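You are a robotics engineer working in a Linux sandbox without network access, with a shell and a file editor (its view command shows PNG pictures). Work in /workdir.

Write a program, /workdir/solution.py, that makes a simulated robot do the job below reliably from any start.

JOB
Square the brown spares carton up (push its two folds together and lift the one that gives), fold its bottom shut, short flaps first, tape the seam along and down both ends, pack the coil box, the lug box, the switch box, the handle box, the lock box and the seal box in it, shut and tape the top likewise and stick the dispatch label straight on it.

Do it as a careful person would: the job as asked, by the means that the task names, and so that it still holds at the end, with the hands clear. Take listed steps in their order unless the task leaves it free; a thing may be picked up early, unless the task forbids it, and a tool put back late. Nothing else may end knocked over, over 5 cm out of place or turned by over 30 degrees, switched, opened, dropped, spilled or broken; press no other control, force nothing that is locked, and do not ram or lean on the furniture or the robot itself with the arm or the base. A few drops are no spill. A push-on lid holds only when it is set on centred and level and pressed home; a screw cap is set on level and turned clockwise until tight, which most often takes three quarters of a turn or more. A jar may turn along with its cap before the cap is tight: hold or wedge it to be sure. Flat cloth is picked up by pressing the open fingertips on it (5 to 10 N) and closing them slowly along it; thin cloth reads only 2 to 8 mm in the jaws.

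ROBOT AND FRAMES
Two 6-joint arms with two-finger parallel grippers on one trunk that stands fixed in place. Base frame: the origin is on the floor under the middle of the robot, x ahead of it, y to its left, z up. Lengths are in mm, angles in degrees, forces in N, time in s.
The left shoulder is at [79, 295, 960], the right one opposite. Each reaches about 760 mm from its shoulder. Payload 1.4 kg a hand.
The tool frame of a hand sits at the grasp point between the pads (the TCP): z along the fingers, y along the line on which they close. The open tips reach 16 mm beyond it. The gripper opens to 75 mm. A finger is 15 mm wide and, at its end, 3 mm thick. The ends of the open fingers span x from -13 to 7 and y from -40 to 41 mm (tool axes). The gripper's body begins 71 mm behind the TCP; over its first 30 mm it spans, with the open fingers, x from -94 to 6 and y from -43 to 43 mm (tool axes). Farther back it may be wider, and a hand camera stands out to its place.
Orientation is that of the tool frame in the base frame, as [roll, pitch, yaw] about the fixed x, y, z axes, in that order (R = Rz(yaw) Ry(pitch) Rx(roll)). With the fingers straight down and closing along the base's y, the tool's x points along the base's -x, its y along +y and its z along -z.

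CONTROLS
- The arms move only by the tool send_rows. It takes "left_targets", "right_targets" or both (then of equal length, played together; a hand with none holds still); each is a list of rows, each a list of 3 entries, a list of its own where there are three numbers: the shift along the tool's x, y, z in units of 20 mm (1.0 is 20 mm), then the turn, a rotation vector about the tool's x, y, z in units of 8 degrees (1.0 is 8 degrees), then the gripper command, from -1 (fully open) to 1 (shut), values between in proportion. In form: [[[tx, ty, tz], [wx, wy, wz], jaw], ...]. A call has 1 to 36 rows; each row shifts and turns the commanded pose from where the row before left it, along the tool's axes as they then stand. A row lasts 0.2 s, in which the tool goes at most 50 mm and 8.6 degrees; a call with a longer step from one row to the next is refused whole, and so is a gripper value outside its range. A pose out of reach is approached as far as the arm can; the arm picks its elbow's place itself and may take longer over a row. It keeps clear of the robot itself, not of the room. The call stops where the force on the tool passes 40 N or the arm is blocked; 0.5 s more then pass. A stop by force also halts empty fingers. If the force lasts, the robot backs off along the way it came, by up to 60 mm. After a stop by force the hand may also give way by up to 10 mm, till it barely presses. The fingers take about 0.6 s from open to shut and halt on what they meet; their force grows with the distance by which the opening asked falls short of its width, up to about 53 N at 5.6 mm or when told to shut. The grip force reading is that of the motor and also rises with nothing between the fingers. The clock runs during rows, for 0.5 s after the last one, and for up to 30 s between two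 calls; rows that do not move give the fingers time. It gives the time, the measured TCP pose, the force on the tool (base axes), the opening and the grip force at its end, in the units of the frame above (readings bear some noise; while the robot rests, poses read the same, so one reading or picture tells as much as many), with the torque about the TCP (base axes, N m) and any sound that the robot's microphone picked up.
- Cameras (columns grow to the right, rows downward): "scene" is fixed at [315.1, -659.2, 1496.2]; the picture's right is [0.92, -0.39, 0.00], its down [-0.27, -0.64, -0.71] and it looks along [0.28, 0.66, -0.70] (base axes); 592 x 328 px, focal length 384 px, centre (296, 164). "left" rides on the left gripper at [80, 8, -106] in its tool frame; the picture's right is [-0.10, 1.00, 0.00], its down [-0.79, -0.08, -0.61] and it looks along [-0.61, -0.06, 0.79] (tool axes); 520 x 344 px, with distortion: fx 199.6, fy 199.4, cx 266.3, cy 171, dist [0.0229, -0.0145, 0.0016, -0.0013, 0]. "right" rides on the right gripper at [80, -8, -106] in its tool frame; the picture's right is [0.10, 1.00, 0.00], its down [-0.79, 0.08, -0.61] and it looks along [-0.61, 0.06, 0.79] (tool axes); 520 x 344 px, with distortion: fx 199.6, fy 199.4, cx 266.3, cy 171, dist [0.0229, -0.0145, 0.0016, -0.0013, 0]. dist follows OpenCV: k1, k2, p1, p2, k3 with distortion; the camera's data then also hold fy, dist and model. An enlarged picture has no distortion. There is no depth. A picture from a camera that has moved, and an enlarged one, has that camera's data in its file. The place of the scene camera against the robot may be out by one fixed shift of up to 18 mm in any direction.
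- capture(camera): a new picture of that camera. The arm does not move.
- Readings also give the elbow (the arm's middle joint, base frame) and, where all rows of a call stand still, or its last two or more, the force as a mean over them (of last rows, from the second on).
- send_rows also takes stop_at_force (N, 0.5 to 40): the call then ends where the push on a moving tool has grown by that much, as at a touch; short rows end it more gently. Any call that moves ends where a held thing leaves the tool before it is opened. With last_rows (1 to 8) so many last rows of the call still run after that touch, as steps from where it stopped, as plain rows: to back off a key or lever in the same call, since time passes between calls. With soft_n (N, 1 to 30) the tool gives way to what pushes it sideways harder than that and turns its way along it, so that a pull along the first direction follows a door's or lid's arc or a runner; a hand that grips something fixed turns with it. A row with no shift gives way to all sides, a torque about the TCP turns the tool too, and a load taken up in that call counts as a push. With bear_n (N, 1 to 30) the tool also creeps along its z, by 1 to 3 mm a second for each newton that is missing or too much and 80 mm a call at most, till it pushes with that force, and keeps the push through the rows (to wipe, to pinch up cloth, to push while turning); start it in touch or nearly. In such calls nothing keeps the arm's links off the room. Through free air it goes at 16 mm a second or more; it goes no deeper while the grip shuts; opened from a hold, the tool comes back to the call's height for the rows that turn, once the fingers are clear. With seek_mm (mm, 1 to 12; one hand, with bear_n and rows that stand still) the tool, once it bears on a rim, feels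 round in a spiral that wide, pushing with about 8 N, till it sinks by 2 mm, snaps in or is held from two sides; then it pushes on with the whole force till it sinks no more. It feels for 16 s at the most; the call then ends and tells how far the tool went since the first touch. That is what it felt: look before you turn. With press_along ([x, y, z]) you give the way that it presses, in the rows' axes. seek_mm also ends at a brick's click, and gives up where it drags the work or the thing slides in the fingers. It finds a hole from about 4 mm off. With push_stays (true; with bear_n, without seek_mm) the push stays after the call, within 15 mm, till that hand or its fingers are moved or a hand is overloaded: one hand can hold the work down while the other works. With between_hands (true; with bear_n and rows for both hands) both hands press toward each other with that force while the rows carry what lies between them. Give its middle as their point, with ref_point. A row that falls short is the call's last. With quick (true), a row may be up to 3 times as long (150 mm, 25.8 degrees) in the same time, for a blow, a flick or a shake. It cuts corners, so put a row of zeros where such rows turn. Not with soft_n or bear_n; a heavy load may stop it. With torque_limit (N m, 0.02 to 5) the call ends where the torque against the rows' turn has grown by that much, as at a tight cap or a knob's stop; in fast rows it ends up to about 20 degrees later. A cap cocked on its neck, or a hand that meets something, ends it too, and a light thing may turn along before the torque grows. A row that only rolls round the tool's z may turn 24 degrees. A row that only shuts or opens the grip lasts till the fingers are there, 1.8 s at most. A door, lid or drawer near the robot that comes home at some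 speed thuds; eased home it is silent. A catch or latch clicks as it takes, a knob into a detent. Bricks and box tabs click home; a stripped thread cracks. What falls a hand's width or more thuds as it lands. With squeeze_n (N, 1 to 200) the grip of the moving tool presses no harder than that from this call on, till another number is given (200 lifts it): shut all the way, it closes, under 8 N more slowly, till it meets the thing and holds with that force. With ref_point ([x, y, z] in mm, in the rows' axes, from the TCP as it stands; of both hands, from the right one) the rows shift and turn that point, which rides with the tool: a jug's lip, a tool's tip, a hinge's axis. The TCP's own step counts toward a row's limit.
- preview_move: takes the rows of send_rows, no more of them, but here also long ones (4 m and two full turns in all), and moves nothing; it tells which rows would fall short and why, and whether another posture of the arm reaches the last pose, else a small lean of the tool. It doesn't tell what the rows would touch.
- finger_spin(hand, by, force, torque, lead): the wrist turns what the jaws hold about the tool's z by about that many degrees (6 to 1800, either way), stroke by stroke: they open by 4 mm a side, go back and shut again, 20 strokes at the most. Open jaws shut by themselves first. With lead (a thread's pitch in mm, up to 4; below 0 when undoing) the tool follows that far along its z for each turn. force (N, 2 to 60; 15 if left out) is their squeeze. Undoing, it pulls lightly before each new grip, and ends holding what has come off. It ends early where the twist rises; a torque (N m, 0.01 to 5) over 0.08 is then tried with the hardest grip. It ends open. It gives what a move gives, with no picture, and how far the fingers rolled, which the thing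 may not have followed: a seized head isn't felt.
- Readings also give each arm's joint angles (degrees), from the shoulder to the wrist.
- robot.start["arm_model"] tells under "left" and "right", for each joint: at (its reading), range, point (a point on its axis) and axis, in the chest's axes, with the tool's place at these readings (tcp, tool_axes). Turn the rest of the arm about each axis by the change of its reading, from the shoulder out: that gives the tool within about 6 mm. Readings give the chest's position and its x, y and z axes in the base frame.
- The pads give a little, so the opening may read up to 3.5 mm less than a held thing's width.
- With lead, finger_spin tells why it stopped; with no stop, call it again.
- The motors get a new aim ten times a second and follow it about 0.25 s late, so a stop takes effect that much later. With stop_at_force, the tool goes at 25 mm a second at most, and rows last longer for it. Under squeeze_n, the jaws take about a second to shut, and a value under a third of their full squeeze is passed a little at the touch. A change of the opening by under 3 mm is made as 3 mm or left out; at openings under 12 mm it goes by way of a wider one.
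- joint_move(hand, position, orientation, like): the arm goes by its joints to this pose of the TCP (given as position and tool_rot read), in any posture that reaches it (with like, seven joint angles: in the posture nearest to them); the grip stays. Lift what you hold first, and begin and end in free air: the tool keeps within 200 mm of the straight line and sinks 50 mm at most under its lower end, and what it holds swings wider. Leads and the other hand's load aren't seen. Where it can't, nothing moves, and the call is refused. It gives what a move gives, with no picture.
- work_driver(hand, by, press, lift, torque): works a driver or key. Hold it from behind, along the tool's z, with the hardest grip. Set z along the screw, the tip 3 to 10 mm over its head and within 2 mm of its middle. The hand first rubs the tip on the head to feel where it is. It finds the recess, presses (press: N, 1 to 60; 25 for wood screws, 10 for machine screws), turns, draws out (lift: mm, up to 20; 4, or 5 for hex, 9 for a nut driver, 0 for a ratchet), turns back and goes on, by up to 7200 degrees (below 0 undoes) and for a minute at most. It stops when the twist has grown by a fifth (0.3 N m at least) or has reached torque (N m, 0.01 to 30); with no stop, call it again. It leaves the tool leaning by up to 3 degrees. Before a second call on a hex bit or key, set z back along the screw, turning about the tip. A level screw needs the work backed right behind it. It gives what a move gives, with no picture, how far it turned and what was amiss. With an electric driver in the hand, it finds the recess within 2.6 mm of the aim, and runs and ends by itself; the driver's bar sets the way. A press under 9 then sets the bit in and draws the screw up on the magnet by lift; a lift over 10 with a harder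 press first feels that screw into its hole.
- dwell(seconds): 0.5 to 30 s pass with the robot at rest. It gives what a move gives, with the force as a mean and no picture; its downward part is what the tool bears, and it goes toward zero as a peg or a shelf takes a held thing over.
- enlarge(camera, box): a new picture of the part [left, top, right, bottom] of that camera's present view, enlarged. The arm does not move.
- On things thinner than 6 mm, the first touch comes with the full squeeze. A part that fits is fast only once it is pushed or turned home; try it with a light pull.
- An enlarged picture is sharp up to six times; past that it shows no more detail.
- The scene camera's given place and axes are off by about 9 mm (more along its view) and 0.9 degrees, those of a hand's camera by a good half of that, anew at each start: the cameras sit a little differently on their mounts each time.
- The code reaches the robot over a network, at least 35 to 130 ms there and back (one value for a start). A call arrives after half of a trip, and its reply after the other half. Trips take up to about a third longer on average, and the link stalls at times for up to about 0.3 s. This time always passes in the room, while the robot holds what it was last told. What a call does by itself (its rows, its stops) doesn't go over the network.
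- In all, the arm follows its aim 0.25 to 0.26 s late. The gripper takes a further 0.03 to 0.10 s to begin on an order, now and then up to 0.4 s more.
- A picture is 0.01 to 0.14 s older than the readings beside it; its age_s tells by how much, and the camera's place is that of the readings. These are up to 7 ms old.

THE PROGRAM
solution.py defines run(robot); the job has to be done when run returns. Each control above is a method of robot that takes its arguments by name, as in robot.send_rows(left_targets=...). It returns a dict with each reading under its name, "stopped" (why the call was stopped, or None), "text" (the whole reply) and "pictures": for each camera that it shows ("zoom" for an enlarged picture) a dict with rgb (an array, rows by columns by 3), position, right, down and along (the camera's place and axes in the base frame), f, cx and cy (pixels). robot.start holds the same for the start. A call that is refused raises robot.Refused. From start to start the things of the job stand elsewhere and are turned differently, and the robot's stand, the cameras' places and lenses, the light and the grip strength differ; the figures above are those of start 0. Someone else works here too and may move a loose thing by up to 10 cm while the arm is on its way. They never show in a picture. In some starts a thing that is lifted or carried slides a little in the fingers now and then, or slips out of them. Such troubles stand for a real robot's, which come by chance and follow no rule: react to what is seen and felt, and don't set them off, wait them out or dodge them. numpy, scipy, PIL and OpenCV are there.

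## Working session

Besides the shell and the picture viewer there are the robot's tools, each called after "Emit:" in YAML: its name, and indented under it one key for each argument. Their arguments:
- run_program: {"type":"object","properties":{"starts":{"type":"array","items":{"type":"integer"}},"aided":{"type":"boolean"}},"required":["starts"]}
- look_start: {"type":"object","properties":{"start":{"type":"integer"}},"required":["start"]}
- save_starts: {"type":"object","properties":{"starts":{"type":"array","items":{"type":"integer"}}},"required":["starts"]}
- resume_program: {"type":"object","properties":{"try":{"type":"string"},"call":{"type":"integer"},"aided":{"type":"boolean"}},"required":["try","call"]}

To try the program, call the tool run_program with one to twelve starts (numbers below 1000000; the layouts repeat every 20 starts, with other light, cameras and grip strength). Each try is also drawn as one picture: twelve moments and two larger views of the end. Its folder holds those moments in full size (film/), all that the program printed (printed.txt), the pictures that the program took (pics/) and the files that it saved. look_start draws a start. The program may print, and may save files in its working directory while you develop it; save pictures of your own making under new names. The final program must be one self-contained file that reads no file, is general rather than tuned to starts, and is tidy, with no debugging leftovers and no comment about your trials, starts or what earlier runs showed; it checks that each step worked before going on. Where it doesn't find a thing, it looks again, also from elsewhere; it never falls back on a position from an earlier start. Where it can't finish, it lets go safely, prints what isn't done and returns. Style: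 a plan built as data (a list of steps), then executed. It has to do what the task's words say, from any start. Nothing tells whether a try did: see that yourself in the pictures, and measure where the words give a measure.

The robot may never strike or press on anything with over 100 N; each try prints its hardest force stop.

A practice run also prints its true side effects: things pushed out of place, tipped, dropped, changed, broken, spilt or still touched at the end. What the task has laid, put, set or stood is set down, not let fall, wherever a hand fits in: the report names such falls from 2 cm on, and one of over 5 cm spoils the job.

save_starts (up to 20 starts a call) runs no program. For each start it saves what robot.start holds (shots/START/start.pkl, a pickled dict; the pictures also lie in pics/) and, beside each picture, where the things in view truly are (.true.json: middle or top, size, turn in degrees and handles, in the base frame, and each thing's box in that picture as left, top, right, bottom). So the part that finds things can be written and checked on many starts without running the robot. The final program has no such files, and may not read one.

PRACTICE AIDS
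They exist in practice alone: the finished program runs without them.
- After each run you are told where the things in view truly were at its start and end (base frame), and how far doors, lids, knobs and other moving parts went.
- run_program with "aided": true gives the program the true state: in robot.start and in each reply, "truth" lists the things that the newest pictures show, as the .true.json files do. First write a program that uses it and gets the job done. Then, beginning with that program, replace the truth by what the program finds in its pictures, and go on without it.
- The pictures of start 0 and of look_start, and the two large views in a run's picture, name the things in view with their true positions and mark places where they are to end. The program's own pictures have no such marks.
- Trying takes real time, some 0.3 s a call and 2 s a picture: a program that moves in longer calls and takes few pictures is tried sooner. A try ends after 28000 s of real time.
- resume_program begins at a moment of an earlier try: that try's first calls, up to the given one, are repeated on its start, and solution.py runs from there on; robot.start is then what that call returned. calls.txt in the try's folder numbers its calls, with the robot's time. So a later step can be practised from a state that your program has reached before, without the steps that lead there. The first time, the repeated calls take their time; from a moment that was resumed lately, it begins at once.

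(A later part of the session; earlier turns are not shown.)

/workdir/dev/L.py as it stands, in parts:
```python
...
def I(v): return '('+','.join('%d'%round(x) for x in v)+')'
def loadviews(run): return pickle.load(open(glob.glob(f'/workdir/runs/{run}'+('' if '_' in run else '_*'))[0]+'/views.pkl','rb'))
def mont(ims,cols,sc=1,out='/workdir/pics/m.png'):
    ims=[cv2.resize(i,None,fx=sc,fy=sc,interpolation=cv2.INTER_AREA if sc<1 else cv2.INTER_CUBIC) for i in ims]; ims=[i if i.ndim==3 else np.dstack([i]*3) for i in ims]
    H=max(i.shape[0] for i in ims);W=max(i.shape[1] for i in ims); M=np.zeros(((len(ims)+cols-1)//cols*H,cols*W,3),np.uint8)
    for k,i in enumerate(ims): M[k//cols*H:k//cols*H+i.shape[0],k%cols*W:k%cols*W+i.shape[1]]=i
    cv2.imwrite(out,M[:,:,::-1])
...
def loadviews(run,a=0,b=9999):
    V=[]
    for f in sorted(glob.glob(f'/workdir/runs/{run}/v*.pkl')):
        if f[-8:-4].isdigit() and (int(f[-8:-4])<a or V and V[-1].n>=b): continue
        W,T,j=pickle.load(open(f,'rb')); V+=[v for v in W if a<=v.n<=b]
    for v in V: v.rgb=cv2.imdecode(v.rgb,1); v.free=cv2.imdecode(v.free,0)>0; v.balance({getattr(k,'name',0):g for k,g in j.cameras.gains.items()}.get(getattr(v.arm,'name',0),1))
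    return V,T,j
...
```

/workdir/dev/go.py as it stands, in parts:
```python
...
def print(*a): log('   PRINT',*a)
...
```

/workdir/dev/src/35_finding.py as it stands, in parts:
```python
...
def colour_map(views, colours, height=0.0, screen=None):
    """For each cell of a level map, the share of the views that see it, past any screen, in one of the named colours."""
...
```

Emit:
run_program:
  starts: [73,74,75,76,77,78,79,80,81,82]
  aided: true

```text
start 73: the program ran to its end; ended at 925 s after 502 calls; force stops 0; side effects: none; picture: runs/095_start73/film.png
truly, at the start (base frame, mm): brown spares carton middle [369.0, -158.0, 742.0], turned -60.0 degrees; coil box middle [457.0, 143.0, 759.0], turned -106.0 degrees; brown spares carton inside top [331.0, -180.0, 818.0], turned -60.0 degrees; lug box middle [435.0, 38.0, 757.0], turned 57.0 degrees; switch box middle [475.0, 289.0, 755.0], turned 173.0 degrees; handle box middle [325.0, 190.0, 754.0], turned -96.0 degrees; lock box middle [343.0, 90.0, 753.0], turned -64.0 degrees; seal box middle [387.0, 319.0, 752.0], turned -119.0 degrees; dispatch label middle [604.0, 102.0, 815.0], turned -106.0 degrees; brown spares carton left wall middle [352.0, -128.0, 748.0], turned to 2.0 degrees (shut 90.0, open 0.0); brown spares carton left bottom flap middle [278.0, -170.0, 748.0], turned to 0.0 degrees (shut 90.0, open 0.0); brown spares carton front bottom flap middle [292.0, -202.0, 742.0], turned to 0.0 degrees (shut 90.0, open 0.0); brown spares carton left top flap middle [425.0, -85.0, 748.0], turned to 0.0 degrees (shut 90.0, open 0.0); brown spares carton front top flap middle [446.0, -114.0, 742.0], turned to 0.0 degrees (shut 90.0, open 0.0); brown spares carton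 back wall middle [444.0, -288.0, 751.0], turned to 178.0 degrees (shut 90.0, open 0.0); brown spares carton back bottom flap middle [367.0, -332.0, 751.0], turned to 0.0 degrees (shut 90.0, open 0.0)
truly, at the end (base frame, mm): brown spares carton middle [385.0, -203.0, 866.0], turned -36.0 degrees; coil box middle [457.0, 143.0, 759.0], turned -106.0 degrees; brown spares carton inside top [430.0, -141.0, 911.0], turned -36.0 degrees; lug box middle [296.0, 294.0, 757.0], turned 0.0 degrees; switch box middle [475.0, 289.0, 755.0], turned 173.0 degrees; handle box middle [325.0, 190.0, 754.0], turned -96.0 degrees; lock box middle [297.0, 121.0, 753.0], turned 159.0 degrees; seal box middle [387.0, 319.0, 752.0], turned -119.0 degrees; dispatch label middle [604.0, 102.0, 815.0], turned -106.0 degrees; brown spares carton front bottom flap middle [408.0, -172.0, 917.0], turned to 90.3 degrees (shut 90.0, open 0.0); brown spares carton left bottom flap middle [370.0, -96.0, 911.0], turned to 92.8 degrees (shut 90.0, open 0.0); brown spares carton left wall middle [338.0, -74.0, 866.0], turned to 91.5 degrees (shut 90.0, open 0.0); brown spares carton back bottom flap middle [450.0, -107.0, 917.0], turned to 90.0 degrees (shut 90.0, open 0.0); brown spares carton front top flap middle [386.0, -202.0, 778.0], turned to 2.1 degrees (shut 90.0, open 0.0); brown spares carton back wall middle [472.0, -76.0, 866.0], turned to 88.5 degrees (shut 90.0, open 0.0); brown spares carton left top flap middle [338.0, -74.0, 782.0], turned to 0.0 degrees (shut 90.0, open 0.0)
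truly, parts that move: brown spares carton left wall turns from 90 (shut) to 0 (open) degrees: 2 at the start, 2 to 101.3 on the way, 91.5 at the end; brown spares carton left bottom flap turns from 90 (shut) to 0 (open) degrees: 0 at the start, 0 to 155.4 on the way, 92.8 at the end; brown spares carton front bottom flap turns from 90 (shut) to 0 (open) degrees: 0 at the start, -4.1 to 90.4 on the way, 90.3 at the end; brown spares carton left top flap turns from 90 (shut) to 0 (open) degrees: 0 at the start, 0 to 0 on the way, 0 at the end; brown spares carton front top flap turns from 90 (shut) to 0 (open) degrees: 0 at the start, 0 to 6.6 on the way, 2.1 at the end; brown spares carton back wall turns from 90 (shut) to 0 (open) degrees: 178 at the start, 45 to 178 on the way, 88.5 at the end; brown spares carton back bottom flap turns from 90 (shut) to 0 (open) degrees: 0 at the start, -4.5 to 90.4 on the way, 90 at the end; brown spares carton back top flap turns from 90 (shut) to 0 (open) degrees: 0 at the start, 0 to 4 on the way, 2.9 at the end
FAILED 12 tape the left half of the bottom

start 74: the program ran to its end; ended at 2455 s after 1529 calls; force stops 0; side effects: none; picture: runs/095_start74/film.png
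truly, at the start (base frame, mm): coil box middle [500.0, 120.0, 759.0], turned 128.0 degrees; brown spares carton inside top [382.0, -296.0, 818.0], turned -61.0 degrees; lug box middle [437.0, -27.0, 757.0], turned 172.0 degrees; switch box middle [543.0, -96.0, 755.0], turned -101.0 degrees; handle box middle [387.0, 205.0, 754.0], turned -132.0 degrees; lock box middle [412.0, 78.0, 753.0], turned -88.0 degrees; seal box middle [340.0, 52.0, 752.0], turned -103.0 degrees; dispatch label middle [651.0, -3.0, 815.0], turned -99.0 degrees; brown spares carton left bottom flap middle [330.0, -284.0, 748.0], turned to 0.0 degrees (shut 90.0, open 0.0); brown spares carton front bottom flap middle [343.0, -317.0, 742.0], turned to 0.0 degrees (shut 90.0, open 0.0); brown spares carton left wall middle [404.0, -243.0, 748.0], turned to 2.0 degrees (shut 90.0, open 0.0); brown spares carton left top flap middle [479.0, -202.0, 748.0], turned to 0.0 degrees (shut 90.0, open 0.0); brown spares carton back bottom flap middle [416.0, -448.0, 751.0], turned to 0.0 degrees (shut 90.0, open 0.0); brown spares carton front top flap middle [499.0, -231.0, 742.0], turned to 0.0 degrees (shut 90.0, open 0.0); brown spares carton back wall middle [494.0, -405.0, 751.0], turned to 178.0 degrees (shut 90.0, open 0.0); brown spares carton back top flap middle [571.0, -363.0, 751.0], turned to 0.0 degrees (shut 90.0, open 0.0)
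truly, at the end (base frame, mm): brown spares carton middle [454.0, -74.0, 792.0], turned -37.0 degrees; seal box middle [493.0, -157.0, 759.0], turned 55.0 degrees; dispatch label middle [432.0, -109.0, 845.0], turned -126.0 degrees; brown spares carton back top flap middle [386.0, -168.0, 843.0], turned to 90.3 degrees (shut 90.0, open 0.0); brown spares carton back wall middle [363.0, -198.0, 792.0], turned to 90.8 degrees (shut 90.0, open 0.0); brown spares carton left top flap middle [350.0, -91.0, 839.0], turned to 90.0 degrees (shut 90.0, open 0.0); brown spares carton right top flap middle [467.0, -181.0, 839.0], turned to 90.0 degrees (shut 90.0, open 0.0); brown spares carton front top flap middle [431.0, -105.0, 843.0], turned to 90.2 degrees (shut 90.0, open 0.0); brown spares carton left wall middle [319.0, -69.0, 792.0], turned to 89.2 degrees (shut 90.0, open 0.0); brown spares carton back bottom flap middle [386.0, -168.0, 742.0], turned to 90.0 degrees (shut 90.0, open 0.0); brown spares carton right wall middle [498.0, -203.0, 792.0], turned to 89.2 degrees (shut 90.0, open 0.0)
truly, parts that move: brown spares carton left bottom flap turns from 90 (shut) to 0 (open) degrees: 0 at the start, 0 to 153.5 on the way, 89.7 at the end; brown spares carton front bottom flap turns from 90 (shut) to 0 (open) degrees: 0 at the start, -3 to 90.5 on the way, 90 at the end; brown spares carton left wall turns from 90 (shut) to 0 (open) degrees: 2 at the start, 2 to 101.6 on the way, 89.2 at the end; brown spares carton left top flap turns from 90 (shut) to 0 (open) degrees: 0 at the start, -1.5 to 143.5 on the way, 90 at the end; brown spares carton back bottom flap turns from 90 (shut) to 0 (open) degrees: 0 at the start, -2.9 to 90.5 on the way, 90 at the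 end; brown spares carton front top flap turns from 90 (shut) to 0 (open) degrees: 0 at the start, 0 to 90.4 on the way, 90.2 at the end; brown spares carton back wall turns from 90 (shut) to 0 (open) degrees: 178 at the start, 45 to 178 on the way, 90.8 at the end; brown spares carton back top flap turns from 90 (shut) to 0 (open) degrees: 0 at the start, -0.3 to 90.5 on the way, 90.3 at the end

start 75: the program ran to its end; ended at 2577 s after 1597 calls; force stops 0; side effects: none; picture: runs/095_start75/film.png
truly, at the start (base frame, mm): brown spares carton middle [453.0, -165.0, 742.0], turned -52.0 degrees; coil box middle [468.0, 75.0, 759.0], turned -20.0 degrees; brown spares carton inside top [418.0, -193.0, 818.0], turned -52.0 degrees; lug box middle [542.0, 210.0, 757.0], turned -63.0 degrees; switch box middle [376.0, 252.0, 755.0], turned 102.0 degrees; handle box middle [361.0, 168.0, 754.0], turned 17.0 degrees; lock box middle [692.0, -45.0, 753.0], turned -144.0 degrees; seal box middle [358.0, 5.0, 752.0], turned -2.0 degrees; dispatch label middle [654.0, 73.0, 815.0], turned -72.0 degrees; brown spares carton left bottom flap middle [365.0, -190.0, 748.0], turned to 0.0 degrees (shut 90.0, open 0.0); brown spares carton left wall middle [432.0, -138.0, 748.0], turned to 2.0 degrees (shut 90.0, open 0.0); brown spares carton front bottom flap middle [383.0, -220.0, 742.0], turned to 0.0 degrees (shut 90.0, open 0.0); brown spares carton left top flap middle [498.0, -85.0, 748.0], turned to 0.0 degrees (shut 90.0, open 0.0); brown spares carton front top flap middle [523.0, -110.0, 742.0], turned to 0.0 degrees (shut 90.0, open 0.0); brown spares carton back bottom flap middle [476.0, -338.0, 751.0], turned to 0.0 degrees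 (shut 90.0, open 0.0); brown spares carton back wall middle [546.0, -283.0, 751.0], turned to 178.0 degrees (shut 90.0, open 0.0)
truly, at the end (base frame, mm): brown spares carton middle [458.0, -74.0, 792.0], turned -36.0 degrees; dispatch label middle [436.0, -111.0, 845.0], turned -129.0 degrees; brown spares carton back top flap middle [393.0, -169.0, 843.0], turned to 90.3 degrees (shut 90.0, open 0.0); brown spares carton back wall middle [371.0, -200.0, 792.0], turned to 91.8 degrees (shut 90.0, open 0.0); brown spares carton left top flap middle [355.0, -92.0, 839.0], turned to 90.0 degrees (shut 90.0, open 0.0); brown spares carton right top flap middle [473.0, -181.0, 839.0], turned to 90.3 degrees (shut 90.0, open 0.0); brown spares carton front top flap middle [435.0, -104.0, 843.0], turned to 90.2 degrees (shut 90.0, open 0.0); brown spares carton left wall middle [324.0, -71.0, 792.0], turned to 88.2 degrees (shut 90.0, open 0.0); brown spares carton right wall middle [504.0, -203.0, 792.0], turned to 88.2 degrees (shut 90.0, open 0.0)
truly, parts that move: brown spares carton left bottom flap turns from 90 (shut) to 0 (open) degrees: 0 at the start, 0 to 151.6 on the way, 89.7 at the end; brown spares carton left wall turns from 90 (shut) to 0 (open) degrees: 2 at the start, 2 to 103.6 on the way, 88.2 at the end; brown spares carton front bottom flap turns from 90 (shut) to 0 (open) degrees: 0 at the start, -3.5 to 90.5 on the way, 90 at the end; brown spares carton left top flap turns from 90 (shut) to 0 (open) degrees: 0 at the start, -2.8 to 143.5 on the way, 90 at the end; brown spares carton front top flap turns from 90 (shut) to 0 (open) degrees: 0 at the start, 0 to 90.3 on the way, 90.2 at the end; brown spares carton back bottom flap turns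 from 90 (shut) to 0 (open) degrees: 0 at the start, -4.1 to 90.4 on the way, 90 at the end; brown spares carton back wall turns from 90 (shut) to 0 (open) degrees: 178 at the start, 45 to 178 on the way, 91.8 at the end; brown spares carton back top flap turns from 90 (shut) to 0 (open) degrees: 0 at the start, 0 to 90.4 on the way, 90.3 at the end

start 76: the program ran to its end; ended at 2231 s after 1362 calls; force stops 0; side effects: none; picture: runs/095_start76/film.png
truly, at the start (base frame, mm): brown spares carton middle [464.0, -155.0, 742.0], turned -75.0 degrees; coil box middle [353.0, 147.0, 759.0], turned -43.0 degrees; brown spares carton inside top [421.0, -166.0, 818.0], turned -75.0 degrees; lug box middle [633.0, -68.0, 757.0], turned -168.0 degrees; switch box middle [626.0, 253.0, 755.0], turned -7.0 degrees; handle box middle [536.0, 66.0, 754.0], turned 10.0 degrees; lock box middle [410.0, 17.0, 753.0], turned 170.0 degrees; seal box middle [458.0, 133.0, 752.0], turned -40.0 degrees; dispatch label middle [657.0, 107.0, 815.0], turned -112.0 degrees; brown spares carton front bottom flap middle [378.0, -178.0, 742.0], turned to 0.0 degrees (shut 90.0, open 0.0); brown spares carton left bottom flap middle [373.0, -143.0, 748.0], turned to 0.0 degrees (shut 90.0, open 0.0); brown spares carton back bottom flap middle [417.0, -323.0, 751.0], turned to 0.0 degrees (shut 90.0, open 0.0); brown spares carton left wall middle [455.0, -121.0, 748.0], turned to 2.0 degrees (shut 90.0, open 0.0); brown spares carton right bottom flap middle [429.0, -356.0, 744.0], turned to -0.0 degrees (shut 90.0, open 0.0); brown spares carton back wall middle [503.0, -300.0, 751.0], turned to 178.0 degrees (shut 90.0, open 0.0); brown spares carton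 right wall middle [512.0, -334.0, 744.0], turned to 2.0 degrees (shut 90.0, open 0.0)
truly, at the end (base frame, mm): brown spares carton middle [460.0, -65.0, 792.0], turned -37.0 degrees; seal box middle [498.0, -151.0, 759.0], turned -125.0 degrees; dispatch label middle [436.0, -102.0, 845.0], turned -127.0 degrees; brown spares carton back top flap middle [396.0, -162.0, 843.0], turned to 90.2 degrees (shut 90.0, open 0.0); brown spares carton back wall middle [373.0, -193.0, 792.0], turned to 92.5 degrees (shut 90.0, open 0.0); brown spares carton left top flap middle [358.0, -84.0, 839.0], turned to 89.9 degrees (shut 90.0, open 0.0); brown spares carton right top flap middle [475.0, -174.0, 839.0], turned to 89.9 degrees (shut 90.0, open 0.0); brown spares carton front top flap middle [437.0, -96.0, 843.0], turned to 90.2 degrees (shut 90.0, open 0.0); brown spares carton left wall middle [326.0, -63.0, 792.0], turned to 87.5 degrees (shut 90.0, open 0.0); brown spares carton back bottom flap middle [396.0, -162.0, 742.0], turned to 90.0 degrees (shut 90.0, open 0.0); brown spares carton right wall middle [506.0, -196.0, 792.0], turned to 87.5 degrees (shut 90.0, open 0.0); brown spares carton left bottom flap middle [358.0, -84.0, 745.0], turned to 89.7 degrees (shut 90.0, open 0.0)
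truly, parts that move: brown spares carton front bottom flap turns from 90 (shut) to 0 (open) degrees: 0 at the start, -0.5 to 90.4 on the way, 90 at the end; brown spares carton left bottom flap turns from 90 (shut) to 0 (open) degrees: 0 at the start, 0 to 150.3 on the way, 89.7 at the end; brown spares carton back bottom flap turns from 90 (shut) to 0 (open) degrees: 0 at the start, -1 to 90.3 on the way, 90 at the end; brown spares carton left wall turns from 90 (shut) to 0 (open) degrees: 2 at the start, 2 to 101.3 on the way, 87.5 at the end; brown spares carton right bottom flap turns from 90 (shut) to 0 (open) degrees: -0 at the start, -0 to 148.2 on the way, 89.7 at the end; brown spares carton back wall turns from 90 (shut) to 0 (open) degrees: 178 at the start, 45 to 178 on the way, 92.5 at the end; brown spares carton right wall turns from 90 (shut) to 0 (open) degrees: 2 at the start, 2 to 135 on the way, 87.5 at the end; brown spares carton left top flap turns from 90 (shut) to 0 (open) degrees: 0 at the start, -1.6 to 143.6 on the way, 89.9 at the end

start 77: the program ran to its end; ended at 2966 s after 1726 calls; force stops 0; side effects: none; picture: runs/095_start77/film.png
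truly, at the start (base frame, mm): brown spares carton middle [544.0, -173.0, 742.0], turned -73.0 degrees; coil box middle [439.0, 109.0, 759.0], turned -83.0 degrees; brown spares carton inside top [502.0, -186.0, 818.0], turned -73.0 degrees; lug box middle [462.0, 319.0, 757.0], turned -174.0 degrees; switch box middle [587.0, 48.0, 755.0], turned -154.0 degrees; handle box middle [381.0, 214.0, 754.0], turned -18.0 degrees; lock box middle [396.0, -28.0, 753.0], turned 14.0 degrees; seal box middle [356.0, 93.0, 752.0], turned 95.0 degrees; dispatch label middle [600.0, 205.0, 815.0], turned -76.0 degrees; brown spares carton left bottom flap middle [453.0, -164.0, 748.0], turned to 0.0 degrees (shut 90.0, open 0.0); brown spares carton front bottom flap middle [459.0, -199.0, 742.0], turned to 0.0 degrees (shut 90.0, open 0.0); brown spares carton left wall middle [534.0, -140.0, 748.0], turned to 2.0 degrees (shut 90.0, open 0.0); label feeder middle [626.0, 211.0, 777.0], turned -76.0 degrees; brown spares carton back bottom flap middle [503.0, -343.0, 751.0], turned to 0.0 degrees (shut 90.0, open 0.0); brown spares carton left top flap middle [616.0, -115.0, 748.0], turned to 0.0 degrees (shut 90.0, open 0.0); brown spares carton right bottom flap middle [517.0, -375.0, 744.0], turned to -0.0 degrees (shut 90.0, open 0.0)
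truly, at the end (base frame, mm): brown spares carton middle [458.0, -67.0, 792.0], turned -35.0 degrees; seal box middle [500.0, -152.0, 759.0], turned -126.0 degrees; dispatch label middle [439.0, -99.0, 845.0], turned -126.0 degrees; brown spares carton back top flap middle [398.0, -165.0, 843.0], turned to 90.2 degrees (shut 90.0, open 0.0); brown spares carton back wall middle [376.0, -197.0, 792.0], turned to 92.5 degrees (shut 90.0, open 0.0); brown spares carton left top flap middle [358.0, -88.0, 839.0], turned to 90.0 degrees (shut 90.0, open 0.0); brown spares carton right top flap middle [477.0, -175.0, 839.0], turned to 90.0 degrees (shut 90.0, open 0.0); brown spares carton front top flap middle [437.0, -98.0, 843.0], turned to 90.3 degrees (shut 90.0, open 0.0); brown spares carton left wall middle [325.0, -68.0, 792.0], turned to 87.5 degrees (shut 90.0, open 0.0); brown spares carton back bottom flap middle [398.0, -165.0, 742.0], turned to 90.0 degrees (shut 90.0, open 0.0); brown spares carton right wall middle [509.0, -195.0, 792.0], turned to 87.5 degrees (shut 90.0, open 0.0)
truly, parts that move: brown spares carton left bottom flap turns from 90 (shut) to 0 (open) degrees: 0 at the start, 0 to 157.6 on the way, 89.7 at the end; brown spares carton front bottom flap turns from 90 (shut) to 0 (open) degrees: 0 at the start, 0 to 90.5 on the way, 90 at the end; brown spares carton left wall turns from 90 (shut) to 0 (open) degrees: 2 at the start, 2 to 101.4 on the way, 87.5 at the end; brown spares carton back bottom flap turns from 90 (shut) to 0 (open) degrees: 0 at the start, 0 to 90.3 on the way, 90 at the end; brown spares carton left top flap turns from 90 (shut) to 0 (open) degrees: 0 at the start, -2.3 to 143.6 on the way, 90 at the end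; brown spares carton right bottom flap turns from 90 (shut) to 0 (open) degrees: -0 at the start, -0 to 147.4 on the way, 89.7 at the end; brown spares carton front top flap turns from 90 (shut) to 0 (open) degrees: 0 at the start, 0 to 90.3 on the way, 90.3 at the end; brown spares carton back wall turns from 90 (shut) to 0 (open) degrees: 178 at the start, 45 to 178 on the way, 92.5 at the end

start 78: the program ran to its end; ended at 307 s after 222 calls; force stops 0; side effects: spares coil box on the floor; spares lug box on the floor; spares handle box on the floor; spares lock box on the floor; spares seal box on the floor; spares handle box was dropped, not set down; picture: runs/095_start78/film.png
truly, at the start (base frame, mm): brown spares carton middle [504.0, -191.0, 742.0], turned -93.0 degrees; coil box middle [515.0, 125.0, 759.0], turned -159.0 degrees; brown spares carton inside top [459.0, -189.0, 818.0], turned -93.0 degrees; lug box middle [670.0, 185.0, 757.0], turned 63.0 degrees; switch box middle [425.0, 175.0, 755.0], turned -39.0 degrees; handle box middle [622.0, 1.0, 754.0], turned 22.0 degrees; lock box middle [422.0, 70.0, 753.0], turned 39.0 degrees; seal box middle [525.0, 10.0, 752.0], turned 61.0 degrees; dispatch label middle [711.0, 37.0, 815.0], turned -87.0 degrees; brown spares carton front bottom flap middle [415.0, -187.0, 742.0], turned to 0.0 degrees (shut 90.0, open 0.0); brown spares carton left bottom flap middle [421.0, -152.0, 748.0], turned to 0.0 degrees (shut 90.0, open 0.0); brown spares carton back bottom flap middle [408.0, -337.0, 751.0], turned to 0.0 degrees (shut 90.0, open 0.0); brown spares carton left wall middle [506.0, -156.0, 748.0], turned to 2.0 degrees (shut 90.0, open 0.0); brown spares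 carton back wall middle [496.0, -341.0, 751.0], turned to 178.0 degrees (shut 90.0, open 0.0); brown spares carton left top flap middle [590.0, -160.0, 748.0], turned to 0.0 degrees (shut 90.0, open 0.0); brown spares carton front top flap middle [593.0, -196.0, 742.0], turned to 0.0 degrees (shut 90.0, open 0.0)
truly, at the end (base frame, mm): coil box middle [476.0, 165.0, 19.0], turned -94.0 degrees; brown spares carton inside top [459.0, -189.0, 818.0], turned -93.0 degrees; lug box middle [264.0, 341.0, 17.0], turned 40.0 degrees; switch box middle [425.0, 175.0, 755.0], turned -39.0 degrees; handle box middle [338.0, 119.0, 18.0], turned -106.0 degrees; dispatch label middle [711.0, 37.0, 815.0], turned -87.0 degrees; brown spares carton back bottom flap middle [408.0, -337.0, 751.0], turned to 0.0 degrees (shut 90.0, open 0.0); brown spares carton right bottom flap middle [410.0, -372.0, 744.0], turned to -0.0 degrees (shut 90.0, open 0.0); brown spares carton front bottom flap middle [415.0, -187.0, 742.0], turned to 0.0 degrees (shut 90.0, open 0.0); brown spares carton left bottom flap middle [421.0, -152.0, 748.0], turned to 0.0 degrees (shut 90.0, open 0.0)
truly, parts that move: brown spares carton front bottom flap turns from 90 (shut) to 0 (open) degrees: 0 at the start, 0 to 0 on the way, 0 at the end; brown spares carton left bottom flap turns from 90 (shut) to 0 (open) degrees: 0 at the start, 0 to 0 on the way, 0 at the end; brown spares carton back bottom flap turns from 90 (shut) to 0 (open) degrees: 0 at the start, 0 to 0 on the way, 0 at the end; brown spares carton left wall turns from 90 (shut) to 0 (open) degrees: 2 at the start, 2 to 2 on the way, 2 at the end; brown spares carton back wall turns from 90 (shut) to 0 (open) degrees: 178 at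 the start, 178 to 178 on the way, 178 at the end; brown spares carton left top flap turns from 90 (shut) to 0 (open) degrees: 0 at the start, 0 to 0 on the way, 0 at the end; brown spares carton front top flap turns from 90 (shut) to 0 (open) degrees: 0 at the start, 0 to 0 on the way, 0 at the end; brown spares carton back top flap turns from 90 (shut) to 0 (open) degrees: 0 at the start, 0 to 0 on the way, 0 at the end
FAILED 1 make room

start 79: the program ran to its end; ended at 652 s after 357 calls; force stops 0; side effects: none; picture: runs/095_start79/film.png
truly, at the start (base frame, mm): brown spares carton middle [412.0, -77.0, 742.0], turned -75.0 degrees; coil box middle [507.0, 230.0, 759.0], turned 13.0 degrees; brown spares carton inside top [369.0, -88.0, 818.0], turned -75.0 degrees; lug box middle [433.0, 352.0, 757.0], turned 109.0 degrees; switch box middle [623.0, 252.0, 755.0], turned -62.0 degrees; handle box middle [352.0, 271.0, 754.0], turned -2.0 degrees; lock box middle [515.0, 114.0, 753.0], turned -55.0 degrees; seal box middle [368.0, 113.0, 752.0], turned 112.0 degrees; dispatch label middle [630.0, 122.0, 815.0], turned -92.0 degrees; brown spares carton left bottom flap middle [321.0, -64.0, 748.0], turned to 0.0 degrees (shut 90.0, open 0.0); brown spares carton front bottom flap middle [326.0, -99.0, 742.0], turned to 0.0 degrees (shut 90.0, open 0.0); brown spares carton left wall middle [403.0, -43.0, 748.0], turned to 2.0 degrees (shut 90.0, open 0.0); brown spares carton back bottom flap middle [364.0, -244.0, 751.0], turned to 0.0 degrees (shut 90.0, open 0.0); brown spares carton left top flap middle [485.0, -21.0, 748.0], turned to 0.0 degrees (shut 90.0, open 0.0); brown spares carton back wall middle [450.0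, -222.0, 751.0], turned to 178.0 degrees (shut 90.0, open 0.0); brown spares carton front top flap middle [498.0, -54.0, 742.0], turned to 0.0 degrees (shut 90.0, open 0.0)
truly, at the end (base frame, mm): brown spares carton middle [387.0, -297.0, 742.0], turned -1.0 degrees; coil box middle [507.0, 230.0, 759.0], turned 13.0 degrees; lug box middle [433.0, 352.0, 757.0], turned 109.0 degrees; switch box middle [623.0, 252.0, 755.0], turned -62.0 degrees; handle box middle [352.0, 271.0, 754.0], turned -2.0 degrees; lock box middle [424.0, 246.0, 753.0], turned -82.0 degrees; seal box middle [372.0, 173.0, 752.0], turned -41.0 degrees; dispatch label middle [630.0, 122.0, 815.0], turned -92.0 degrees; brown spares carton back wall middle [394.0, -297.0, 895.0], turned to 92.6 degrees (shut 90.0, open 0.0); brown spares carton left wall middle [279.0, -294.0, 819.0], turned to 87.4 degrees (shut 90.0, open 0.0); brown spares carton back top flap middle [396.0, -208.0, 894.0], turned to 1.3 degrees (shut 90.0, open 0.0); brown spares carton left top flap middle [281.0, -210.0, 819.0], turned to 0.0 degrees (shut 90.0, open 0.0); brown spares carton left bottom flap middle [316.0, -341.0, 817.0], turned to 91.1 degrees (shut 90.0, open 0.0); brown spares carton back bottom flap middle [392.0, -373.0, 866.0], turned to 49.0 degrees (shut 90.0, open 0.0); brown spares carton front bottom flap middle [385.0, -376.0, 767.0], turned to 42.0 degrees (shut 90.0, open 0.0); brown spares carton right wall middle [502.0, -300.0, 819.0], turned to 87.4 degrees (shut 90.0, open 0.0)
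truly, parts that move: brown spares carton left bottom flap turns from 90 (shut) to 0 (open) degrees: 0 at the start, 0 to 158.2 on the way, 91.1 at the end; brown spares carton front bottom flap turns from 90 (shut) to 0 (open) degrees: 0 at the start, -1.5 to 90.5 on the way, 42 at the end; brown spares carton left wall turns from 90 (shut) to 0 (open) degrees: 2 at the start, 2 to 102.4 on the way, 87.4 at the end; brown spares carton back bottom flap turns from 90 (shut) to 0 (open) degrees: 0 at the start, -1.5 to 90.5 on the way, 49 at the end; brown spares carton left top flap turns from 90 (shut) to 0 (open) degrees: 0 at the start, 0 to 0 on the way, 0 at the end; brown spares carton back wall turns from 90 (shut) to 0 (open) degrees: 178 at the start, 45 to 178 on the way, 92.6 at the end; brown spares carton front top flap turns from 90 (shut) to 0 (open) degrees: 0 at the start, 0 to 5.1 on the way, 1.6 at the end; brown spares carton back top flap turns from 90 (shut) to 0 (open) degrees: 0 at the start, 0 to 3.8 on the way, 1.3 at the end
FAILED 11 tape the right half of the bottom

start 80: the program ran to its end; ended at 2074 s after 1250 calls; force stops 0; side effects: none; picture: runs/095_start80/film.png
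truly, at the start (base frame, mm): brown spares carton middle [493.0, -65.0, 742.0], turned -75.0 degrees; coil box middle [620.0, 199.0, 759.0], turned -93.0 degrees; brown spares carton inside top [450.0, -76.0, 818.0], turned -75.0 degrees; lug box middle [615.0, 103.0, 757.0], turned 108.0 degrees; switch box middle [524.0, 132.0, 755.0], turned -177.0 degrees; handle box middle [436.0, 208.0, 754.0], turned -80.0 degrees; lock box middle [573.0, 320.0, 753.0], turned -13.0 degrees; seal box middle [492.0, 302.0, 752.0], turned -3.0 degrees; dispatch label middle [725.0, 154.0, 815.0], turned -79.0 degrees; brown spares carton front bottom flap middle [407.0, -88.0, 742.0], turned to 0.0 degrees (shut 90.0, open 0.0); brown spares carton left bottom flap middle [402.0, -53.0, 748.0], turned to 0.0 degrees (shut 90.0, open 0.0); brown spares carton back bottom flap middle [445.0, -233.0, 751.0], turned to 0.0 degrees (shut 90.0, open 0.0); brown spares carton left wall middle [484.0, -31.0, 748.0], turned to 2.0 degrees (shut 90.0, open 0.0); brown spares carton back wall middle [531.0, -210.0, 751.0], turned to 178.0 degrees (shut 90.0, open 0.0); brown spares carton left top flap middle [567.0, -10.0, 748.0], turned to 0.0 degrees (shut 90.0, open 0.0); brown spares carton front top flap middle [579.0, -43.0, 742.0], turned to 0.0 degrees (shut 90.0, open 0.0)
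truly, at the end (base frame, mm): brown spares carton middle [472.0, -76.0, 792.0], turned -34.0 degrees; seal box middle [515.0, -160.0, 759.0], turned -123.0 degrees; dispatch label middle [455.0, -116.0, 845.0], turned -123.0 degrees; brown spares carton back top flap middle [412.0, -174.0, 843.0], turned to 90.3 degrees (shut 90.0, open 0.0); brown spares carton back wall middle [390.0, -206.0, 792.0], turned to 92.0 degrees (shut 90.0, open 0.0); brown spares carton left top flap middle [371.0, -98.0, 839.0], turned to 90.0 degrees (shut 90.0, open 0.0); brown spares carton right top flap middle [492.0, -183.0, 839.0], turned to 90.0 degrees (shut 90.0, open 0.0); brown spares carton front top flap middle [451.0, -107.0, 843.0], turned to 90.2 degrees (shut 90.0, open 0.0); brown spares carton left wall middle [339.0, -78.0, 792.0], turned to 88.0 degrees (shut 90.0, open 0.0); brown spares carton right wall middle [524.0, -204.0, 792.0], turned to 88.0 degrees (shut 90.0, open 0.0)
truly, parts that move: brown spares carton front bottom flap turns from 90 (shut) to 0 (open) degrees: 0 at the start, 0 to 90.4 on the way, 90 at the end; brown spares carton left bottom flap turns from 90 (shut) to 0 (open) degrees: 0 at the start, 0 to 150.2 on the way, 89.7 at the end; brown spares carton back bottom flap turns from 90 (shut) to 0 (open) degrees: 0 at the start, 0 to 90.4 on the way, 90 at the end; brown spares carton left wall turns from 90 (shut) to 0 (open) degrees: 2 at the start, 2 to 102 on the way, 88 at the end; brown spares carton back wall turns from 90 (shut) to 0 (open) degrees: 178 at the start, 45 to 178 on the way, 92 at the end; brown spares carton left top flap turns from 90 (shut) to 0 (open) degrees: 0 at the start, -0.1 to 143.6 on the way, 90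 at the end; brown spares carton front top flap turns from 90 (shut) to 0 (open) degrees: 0 at the start, 0 to 90.3 on the way, 90.2 at the end; brown spares carton back top flap turns from 90 (shut) to 0 (open) degrees: 0 at the start, 0 to 90.3 on the way, 90.3 at the end

start 81: the program ran to its end; ended at 2205 s after 1326 calls; force stops 0; side effects: none; picture: runs/095_start81/film.png
truly, at the start (base frame, mm): brown spares carton middle [473.0, -253.0, 742.0], turned -69.0 degrees; coil box middle [376.0, 134.0, 759.0], turned -79.0 degrees; brown spares carton inside top [432.0, -269.0, 818.0], turned -69.0 degrees; lug box middle [480.0, -70.0, 757.0], turned 107.0 degrees; switch box middle [493.0, 8.0, 755.0], turned 84.0 degrees; handle box middle [289.0, 201.0, 754.0], turned 7.0 degrees; lock box middle [527.0, 136.0, 753.0], turned -146.0 degrees; seal box middle [388.0, -55.0, 752.0], turned -110.0 degrees; dispatch label middle [644.0, -12.0, 815.0], turned -64.0 degrees; brown spares carton left bottom flap middle [381.0, -251.0, 748.0], turned to 0.0 degrees (shut 90.0, open 0.0); brown spares carton front bottom flap middle [391.0, -286.0, 742.0], turned to 0.0 degrees (shut 90.0, open 0.0); brown spares carton left wall middle [460.0, -221.0, 748.0], turned to 2.0 degrees (shut 90.0, open 0.0); brown spares carton left top flap middle [540.0, -190.0, 748.0], turned to 0.0 degrees (shut 90.0, open 0.0); brown spares carton front top flap middle [556.0, -221.0, 742.0], turned to 0.0 degrees (shut 90.0, open 0.0); brown spares carton back bottom flap middle [445.0, -425.0, 751.0], turned to 0.0 degrees (shut 90.0, open 0.0); brown spares carton back wall middle [528.0, -393.0, 751.0], turned to 178.0 degrees (shut 90.0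, open 0.0)
truly, at the end (base frame, mm): brown spares carton middle [447.0, -98.0, 792.0], turned -33.0 degrees; seal box middle [489.0, -182.0, 759.0], turned 57.0 degrees; dispatch label middle [425.0, -133.0, 845.0], turned -123.0 degrees; brown spares carton back top flap middle [389.0, -198.0, 843.0], turned to 90.3 degrees (shut 90.0, open 0.0); brown spares carton left top flap middle [347.0, -122.0, 839.0], turned to 90.0 degrees (shut 90.0, open 0.0); brown spares carton back wall middle [368.0, -229.0, 792.0], turned to 92.5 degrees (shut 90.0, open 0.0); brown spares carton front top flap middle [426.0, -130.0, 843.0], turned to 90.3 degrees (shut 90.0, open 0.0); brown spares carton left wall middle [314.0, -102.0, 792.0], turned to 87.5 degrees (shut 90.0, open 0.0); brown spares carton right top flap middle [469.0, -205.0, 839.0], turned to 90.0 degrees (shut 90.0, open 0.0); brown spares carton back bottom flap middle [389.0, -198.0, 742.0], turned to 90.0 degrees (shut 90.0, open 0.0); brown spares carton right wall middle [501.0, -225.0, 792.0], turned to 87.5 degrees (shut 90.0, open 0.0)
truly, parts that move: brown spares carton left bottom flap turns from 90 (shut) to 0 (open) degrees: 0 at the start, 0 to 151.5 on the way, 89.7 at the end; brown spares carton front bottom flap turns from 90 (shut) to 0 (open) degrees: 0 at the start, 0 to 90.4 on the way, 90 at the end; brown spares carton left wall turns from 90 (shut) to 0 (open) degrees: 2 at the start, 2 to 101 on the way, 87.5 at the end; brown spares carton left top flap turns from 90 (shut) to 0 (open) degrees: 0 at the start, -2.1 to 143.5 on the way, 90 at the end; brown spares carton front top flap turns from 90 (shut) to 0 (open) degrees: 0 at the start, 0 to 90.3 on the way, 90.3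 at the end; brown spares carton back bottom flap turns from 90 (shut) to 0 (open) degrees: 0 at the start, 0 to 90.3 on the way, 90 at the end; brown spares carton back wall turns from 90 (shut) to 0 (open) degrees: 178 at the start, 45 to 178 on the way, 92.5 at the end; brown spares carton back top flap turns from 90 (shut) to 0 (open) degrees: 0 at the start, 0 to 90.3 on the way, 90.3 at the end

start 82: the program ran to its end; ended at 3027 s after 1828 calls; force stops 0; side effects: none; picture: runs/095_start82/film.png
truly, at the start (base frame, mm): brown spares carton middle [533.0, -142.0, 742.0], turned -89.0 degrees; coil box middle [425.0, 47.0, 759.0], turned -75.0 degrees; brown spares carton inside top [488.0, -142.0, 818.0], turned -89.0 degrees; lug box middle [541.0, 16.0, 757.0], turned 76.0 degrees; switch box middle [563.0, 116.0, 755.0], turned -78.0 degrees; handle box middle [483.0, 281.0, 754.0], turned -143.0 degrees; lock box middle [474.0, 166.0, 753.0], turned 32.0 degrees; seal box middle [580.0, 278.0, 752.0], turned -9.0 degrees; dispatch label middle [691.0, 117.0, 815.0], turned -68.0 degrees; brown spares carton left bottom flap middle [447.0, -108.0, 748.0], turned to 0.0 degrees (shut 90.0, open 0.0); brown spares carton front bottom flap middle [444.0, -143.0, 742.0], turned to 0.0 degrees (shut 90.0, open 0.0); brown spares carton back bottom flap middle [446.0, -293.0, 751.0], turned to 0.0 degrees (shut 90.0, open 0.0); brown spares carton left wall middle [532.0, -107.0, 748.0], turned to 2.0 degrees (shut 90.0, open 0.0); brown spares carton back wall middle [535.0, -292.0, 751.0], turned to 178.0 degrees (shut 90.0, open 0.0); brown spares carton left top flap middle [617.0, -106.0, 748.0], turned to 0.0 degrees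 (shut 90.0, open 0.0); brown spares carton front top flap middle [622.0, -141.0, 742.0], turned to 0.0 degrees (shut 90.0, open 0.0)
truly, at the end (base frame, mm): brown spares carton middle [475.0, -72.0, 792.0], turned -34.0 degrees; seal box middle [519.0, -153.0, 759.0], turned -114.0 degrees; dispatch label middle [450.0, -112.0, 845.0], turned -126.0 degrees; brown spares carton back top flap middle [411.0, -168.0, 843.0], turned to 90.2 degrees (shut 90.0, open 0.0); brown spares carton left top flap middle [371.0, -94.0, 839.0], turned to 89.9 degrees (shut 90.0, open 0.0); brown spares carton back wall middle [389.0, -199.0, 792.0], turned to 90.6 degrees (shut 90.0, open 0.0); brown spares carton right top flap middle [493.0, -177.0, 839.0], turned to 89.9 degrees (shut 90.0, open 0.0); brown spares carton left wall middle [339.0, -72.0, 792.0], turned to 89.4 degrees (shut 90.0, open 0.0); brown spares carton front top flap middle [453.0, -103.0, 843.0], turned to 90.2 degrees (shut 90.0, open 0.0); brown spares carton right wall middle [524.0, -199.0, 792.0], turned to 89.4 degrees (shut 90.0, open 0.0)
truly, parts that move: brown spares carton left bottom flap turns from 90 (shut) to 0 (open) degrees: 0 at the start, 0 to 149.5 on the way, 89.7 at the end; brown spares carton front bottom flap turns from 90 (shut) to 0 (open) degrees: 0 at the start, 0 to 90.4 on the way, 90 at the end; brown spares carton back bottom flap turns from 90 (shut) to 0 (open) degrees: 0 at the start, 0 to 90.4 on the way, 90 at the end; brown spares carton left wall turns from 90 (shut) to 0 (open) degrees: 2 at the start, 2 to 101.9 on the way, 89.4 at the end; brown spares carton back wall turns from 90 (shut) to 0 (open) degrees: 178 at the start, 45 to 178 on the way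, 90.6 at the end; brown spares carton left top flap turns from 90 (shut) to 0 (open) degrees: 0 at the start, -1.5 to 143.6 on the way, 89.9 at the end; brown spares carton front top flap turns from 90 (shut) to 0 (open) degrees: 0 at the start, 0 to 90.3 on the way, 90.2 at the end; brown spares carton back top flap turns from 90 (shut) to 0 (open) degrees: 0 at the start, -0.1 to 90.3 on the way, 90.2 at the end
```

```bash
cd /workdir/dev; head -20 /workdir/runs/095_start78/log.txt | cut -c1-200; N=22 ./sm 095_start73 095_start79; grep -h "edge" /workdir/runs/095*/log.txt | cut -c1-60
```

```text
== 0 find everything  #0
   edge 152.0 392.0 -896.0 gauge (2,-3,-2) [ 0.2 -0.3 -0.  -1.4 -0.6  1. ] [ 0.3 -0.2 -0.  -1.1 -2.2 -0.3]
   seen (502,-268,-93) corner 2 lying (0,0,0,0) | true lw=2 c(504,-191,742) -93 0
CHECKPOINT 38  MB 241 t 78.5
== 1 make room  #38
  !! 55 107.2 {'heard': 'thud'}
  !! 79 139.4 {'heard': 'thud'}
  !! 97 170.6 {'heard': 'thud'}
  !! 118 202.1 {'heard': 'thud'}
  !! 140 233.7 {'heard': 'thud'}
   EXC done Trouble('the lock box is not in view') #161 ['room_made', 'locate_box']
   PRINT Trouble: the lock box is not in view
== 1 make room AGAIN 1 #162
   EXC act KeyError('coil') #162 ['make_room', 'boxes_in_the_way', '<genexpr>']
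   PRINT Trouble: 'coil'
   EXC done Trouble('the lock box is not in view') #181 ['room_made', 'locate_box']
   PRINT Trouble: the lock box is not in view
== 1 make room AGAIN 2 #182
   EXC act KeyError('coil') #182 ['make_room', 'boxes_in_the_way', '<genexpr>']
   PRINT Trouble: 'coil'
# 095_start73
== 12 tape the left half of the bottom  #296
   EXC act Trouble('the tape gun has been moved') #308 ['tape', 'fetch_gun', 'shift_gun', 'pick_gun']
   seen (423,-144,-37) corner 92  (90,90,90,90) | true bb=90 fb=90 ft=2 lb=92 lw=91 rb=90 c(385,-203,866) -36 90
   NOT OK
== 12 tape the left half of the bottom AGAIN 1 #321
   EXC act Trouble('the tape gun has been moved') #334 ['tape', 'fetch_gun', 'shift_gun', 'pick_gun']
   seen (423,-143,-37) corner 92  (90,90,90,90) | true bb=90 fb=90 ft=2 lb=92 lw=91 rb=90 c(385,-203,866) -36 90
   NOT OK
== 12 tape the left half of the bottom AGAIN 2 #347
  !! 421 792.8 {'stopped': 'stopped in row 14 (right hand): the held thing left the tool; the commanded pose is now the measured one', 'heard': 'thud'}
   EXC act Trouble('stopped in row 14 (right hand): the held thing left the tool; the commanded pose is now the measured one') #423 ['tape', 'begin', 'swing', 'swing', 'send']
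   seen (422,-143,-37) corner 92  (90,90,90,90) | true bb=90 fb=90 ft=2 lb=92 lw=91 c(385,-203,866) -36 90
   NOT OK
== 12 tape the left half of the bottom AGAIN 2 #436
   EXC act Trouble('the tape gun is not in view') #469 ['tape', 'fetch_gun', 'locate_gun', 'locate_gun', 'find_gun']
   seen (422,-143,-37) corner 92  (90,90,90,90) | true bb=90 fb=90 ft=2 lb=92 lw=91 c(385,-203,866) -36 90
   NOT OK
== 12 tape the left half of the bottom AGAIN 3 #481
   EXC act Trouble('the tape gun is not in view') #490 ['tape', 'fetch_gun', 'locate_gun', 'locate_gun', 'find_gun']
   seen (423,-144,-37) corner 92  (90,90,90,90) | true bb=90 fb=90 ft=2 lb=92 lw=91 rb=90 c(385,-203,866) -36 90
   NOT OK
FAILED
# 095_start79
== 2 slide the flat carton into reach  #82
   seen (397,-180,-83) corner 2 lying (0,0,0,0) | true lw=2 c(389,-108,742) -83 0
   NOT OK
== 2 slide the flat carton into reach AGAIN 1 #95
== 11 tape the right half of the bottom  #280
   seen (390,-251,0) corner 89  (90,90,90,90) | true bb=49 fb=42 lb=91 lw=87 rb=88 c(387,-297,742) -1 0
   NOT OK
   NO WAY l  cost0.18 margin(64,62,62,59,71,75,69,61,53,53,53,53) q5 =99 table=151 own(41,18,18,18,18,18,18,18,18,18,18,41) sep=11
   NO WAY r  cost0.18 margin(-25,-26,-26,-27,-26,-25,-24,-22,-20,-19,-19,-18) q4 =99 table=175 own(1,7,7,3,1,-1,-2,-2,-2,1,1,1) sep=362
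   seen (388,-271,4) corner 89  (90,90,90,90) | true bb=49 bt=1 fb=42 lb=91 lw=87 rb=88 c(387,-297,742) -1 0
   NOT OK
   NO WAY l  cost0.18 margin(42,40,40,37,57,70,74,65,57,57,57,57) q3 =99 table=161 own(42,20,20,20,20,20,20,20,20,20,20,42) sep=-30
   NO WAY r  cost0.18 margin(-25,-26,-26,-28,-27,-27,-26,-25,-24,-22,-22,-22) q4 =99 table=166 own(-1,4,4,0,-5,-8,-10,-11,-12,-8,-8,-11) sep=354
   seen (388,-277,6) corner 88  (90,90,90,90) | true bb=49 bt=1 fb=42 lb=91 lw=87 rb=88 c(387,-297,742) -1 0
   NOT OK
   NO WAY l  cost0.18 margin(35,33,33,29,54,69,74,66,57,57,57,57) q3 =99 table=161 own(43,21,21,21,21,21,21,21,21,21,21,43) sep=-26
   NO WAY r  cost0.18 margin(-25,-26,-26,-28,-28,-28,-27,-26,-25,-23,-23,-23) q4 =99 table=177 own(4,8,8,4,2,2,5,11,19,23,23,26) sep=387
   seen (388,-277,6) corner 87  (90,90,90,90) | true bb=49 bt=1 fb=42 lb=91 lw=87 rb=88 c(387,-297,742) -1 0
   NOT OK
FAILED
   edge 248.0 388.0 -896.0 gauge (-9,-4,-2) [ 0.2 -0.5  0.4 
   edge 308.0 344.0 -936.0 gauge (7,4,-2) [ 0.1 -0.6 -0.   3
   edge 308.0 344.0 -944.0 gauge (2,1,-2) [ 0.2 -0.3 -0.   2
   edge 304.0 388.0 -900.0 gauge (0,-5,-2) [-0.3 -0.3 -0.1 -
   edge 308.0 444.0 -848.0 gauge (3,-2,-2) [ 0.3 -0.3 -0.4 -
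   edge 152.0 392.0 -896.0 gauge (2,-3,-2) [ 0.2 -0.3 -0.  -
   edge 300.0 444.0 -844.0 gauge (-3,3,-2) [ 0.4 -0.4  0.3  
   edge 344.0 444.0 -844.0 gauge (-10,0,-2) [ 0.1 -0.  -0.  
   edge 256.0 340.0 -952.0 gauge (1,-5,-2) [-0.7 -0.3  0.1 -
   edge 352.0 392.0 -896.0 gauge (-3,-3,-2) [ 0.1 -0.  -0.3 
```

```bash
cd /workdir/dev; sed -n '/^def find_table/,/^def gun_evidence/p' src/35_finding.py; sed -n 1,75p src/30_camera.py
```

```text
def find_table(views):
    """The x of the table's near edge and the y of its left and right ends."""
    top = colour_map(views, 'table carton') > 0.45
    rows = np.flatnonzero(top.sum(axis=1) * CELL > 500)
    if not len(rows):
        raise Trouble('the table is not in view')
    columns = np.flatnonzero(top[rows[0]:rows[0] + 70].sum(axis=0) * CELL > 60)
    return MAP_X[rows[0], 0] - CELL / 2, MAP_Y[0, columns[-1]], MAP_Y[0, columns[0]]


def find_flat_carton(views):
    x, y, _ = peak(smoothed(colour_map(views, 'carton', 10), 70))
    evidence = Evidence(views, 'carton', 'table pale')
    carton = evidence.fit([Carton(x, y, yaw) for yaw in range(-170, 0, 10)], x=12, y=12, yaw=4)
    if evidence.support(carton) < 0.8:
        raise Trouble('the flat carton is not in view')
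    return carton


def find_card(views, edge):
    pale = colour_map(views, 'pale', 10) * (MAP_X > edge + 300)
    foot = pale * np.roll(colour_map(views, 'table carton', 10), 6, axis=0)
    x, y, _ = peak(cv2.blur(np.float32(foot), (int(420 / CELL), 3)))
    return Evidence(views, 'pale', 'table').fit([Card(x - 15, y)], rounds=3, x=8, y=8)


def gun_evidence(views, carton=None):
# ----------------------------------------------------------------------------------------------------- cameras

TABLE_COLOUR, CARTON_COLOUR = vec(1.225, 1, 0.818), vec(1.25, 1, 0.69)
# Ranges of hue and saturation after the white balance, and of brightness as a share of the table's.
COLOURS = {'table': ((12, 31), (0.24, 0.42), (0.3, 1.6)), 'carton': ((31, 44), (0.37, 0.66), (0.25, 9)),
           'red': ((-15, 14), (0.42, 1), (0.3, 9)), 'orange': ((17, 36), (0.56, 1), (0.3, 9)),
           'yellow': ((42, 66), (0.42, 1), (0.4, 9)), 'green': ((110, 165), (0.25, 1), (0.25, 9)),
           'blue': ((200, 235), (0.3, 1), (0.35, 9)), 'purple': ((258, 310), (0.22, 1), (0.3, 9)),
           'tape': ((17, 35), (0.46, 1), (0.3, 9)), 'shade': ((25, 46), (0.3, 0.66), (0.1, 1.25)),
           'pale': ((-45, 315), (0, 0.22), (0.95, 9)), 'dark': ((-45, 315), (0, 0.24), (0, 0.8))}


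def resemble(colours, colour, tolerance):
    """Which of some colours are like a given one but for their brightness."""
    return norm(np.log(colours / colours[:, 1:2] / colour)) < tolerance


def camera_pose(picture):
    """A picture's camera as the robot gives it: x to the right, y downward, z along the view."""
    left, _, right = np.linalg.svd(np.column_stack([picture['right'], picture['down'], picture['along']]))
    return Pose(vec(*picture['position']), left @ right)


class View:
    """An undistorted picture with the true pose of its camera and the postures of the arms at that moment."""

    def __init__(self, picture, arm, motors):
        self.arm, self.motors = arm, motors
        self.told = self.pose = camera_pose(picture)
        self.focal = vec(picture['f'], picture.get('fy', picture['f']))
        self.centre = vec(picture['cx'], picture['cy']) - 0.5
        self.rgb = np.ascontiguousarray(picture['rgb'], np.uint8)
        self.shape = self.rgb.shape[:2]
        if picture.get('dist') is not None:
            lens = np.array([[self.focal[0], 0, self.centre[0]], [0, self.focal[1], self.centre[1]], [0, 0, 1]])
            maps = cv2.initUndistortRectifyMap(lens, vec(*picture['dist']), None, lens, self.shape[::-1], cv2.CV_32F)
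            self.rgb = cv2.remap(self.rgb, *maps, cv2.INTER_CUBIC, borderMode=cv2.BORDER_REPLICATE)
        self.gaps = {each: each.gap for each in motors}
        self.free = self.hsv = None

    def project(self, points):
        local = self.pose.local(points)
        return local[..., :2] / np.maximum(local[..., 2:], 5) * self.focal + self.centre

    def rays(self, pixels):
        """Unit directions through pixels, in the camera's axes."""
        flat = (pixels - self.centre) / self.focal
        return unit(np.concatenate([flat, np.ones_like(flat[..., :1])], axis=-1))

    def sample(self, image, points):
        """The values of an image at the places where a two-dimensional array of points shows; 0 outside it."""
        pixels = np.clip(self.project(points), -9, 9999).astype(np.float32)
        return cv2.remap(image.astype(np.float32), pixels, None, cv2.INTER_LINEAR)

    def mask_arms(self):
        """Work out which pixels no arm can be hiding."""
        hidden = np.zeros(self.shape, np.uint8)
        turns = np.arange(0, 360, 30)[:, None]
        for arm, motor in self.motors.items():
            q = arm.true_joints(motor)
            finger_backs = arm.balls(q, self.gaps[arm] + 28, Load())[FINGER_ENDS:-LINKS - len(HAND_BALLS)]
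            for *centre, radius in (*arm.balls(q, self.gaps[arm]), *finger_backs):
                radius += 4 if arm is self.arm else 12
                if self.pose.local(vec(*centre))[2] > radius:
                    sight = unit(centre - self.pose.p)
                    across = unit(np.cross(sight, self.pose.R[:, 0]))
                    rim = centre + radius * (cos(turns) * across + sin(turns) * np.cross(sight, across))
                    cv2.fillConvexPoly(hidden, self.project(rim).round().astype(np.int32), 1)
        self.free = hidden == 0

    def table_pixels(self):
        """The colours that show where the table is."""
        points = np.stack(grid(np.arange(300, 800, 8), np.arange(-800, 500, 8), [TABLE]), axis=-1)[None]
        return self.sample(self.rgb, points)[self.sample(self.free, points) > 0.99] + 1
```

```bash
cd /workdir/dev; cat > y_.py <<'E'
exec(open('L.py').read())
ims=[]
for r in ('095_start78','095_start82'):
    V,T,j=loadviews(r,0,38)
    m=colour_map(V,'table carton'); ims.append(cv2.resize(np.uint8(m[::-1,::-1]*255),(592,272)))
    v=[v for v in V if v.arm is None][0]; ims.append(v.rgb); ims.append(V[8].rgb)
    print(I((m>.45).sum(1)[:70:3]*4))
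mont(ims,3,.75)
E
python3 y_.py
```

```text
(496,552,652,676,632,500,376,336,264,180,148,156,172,176,140,140,128,88,1296,1296,1296,1216,1192,1152)
(0,0,0,0,0,0,0,0,0,0,0,0,0,0,0,0,0,1188,1292,1280,1240,1216,1224,1204)
```

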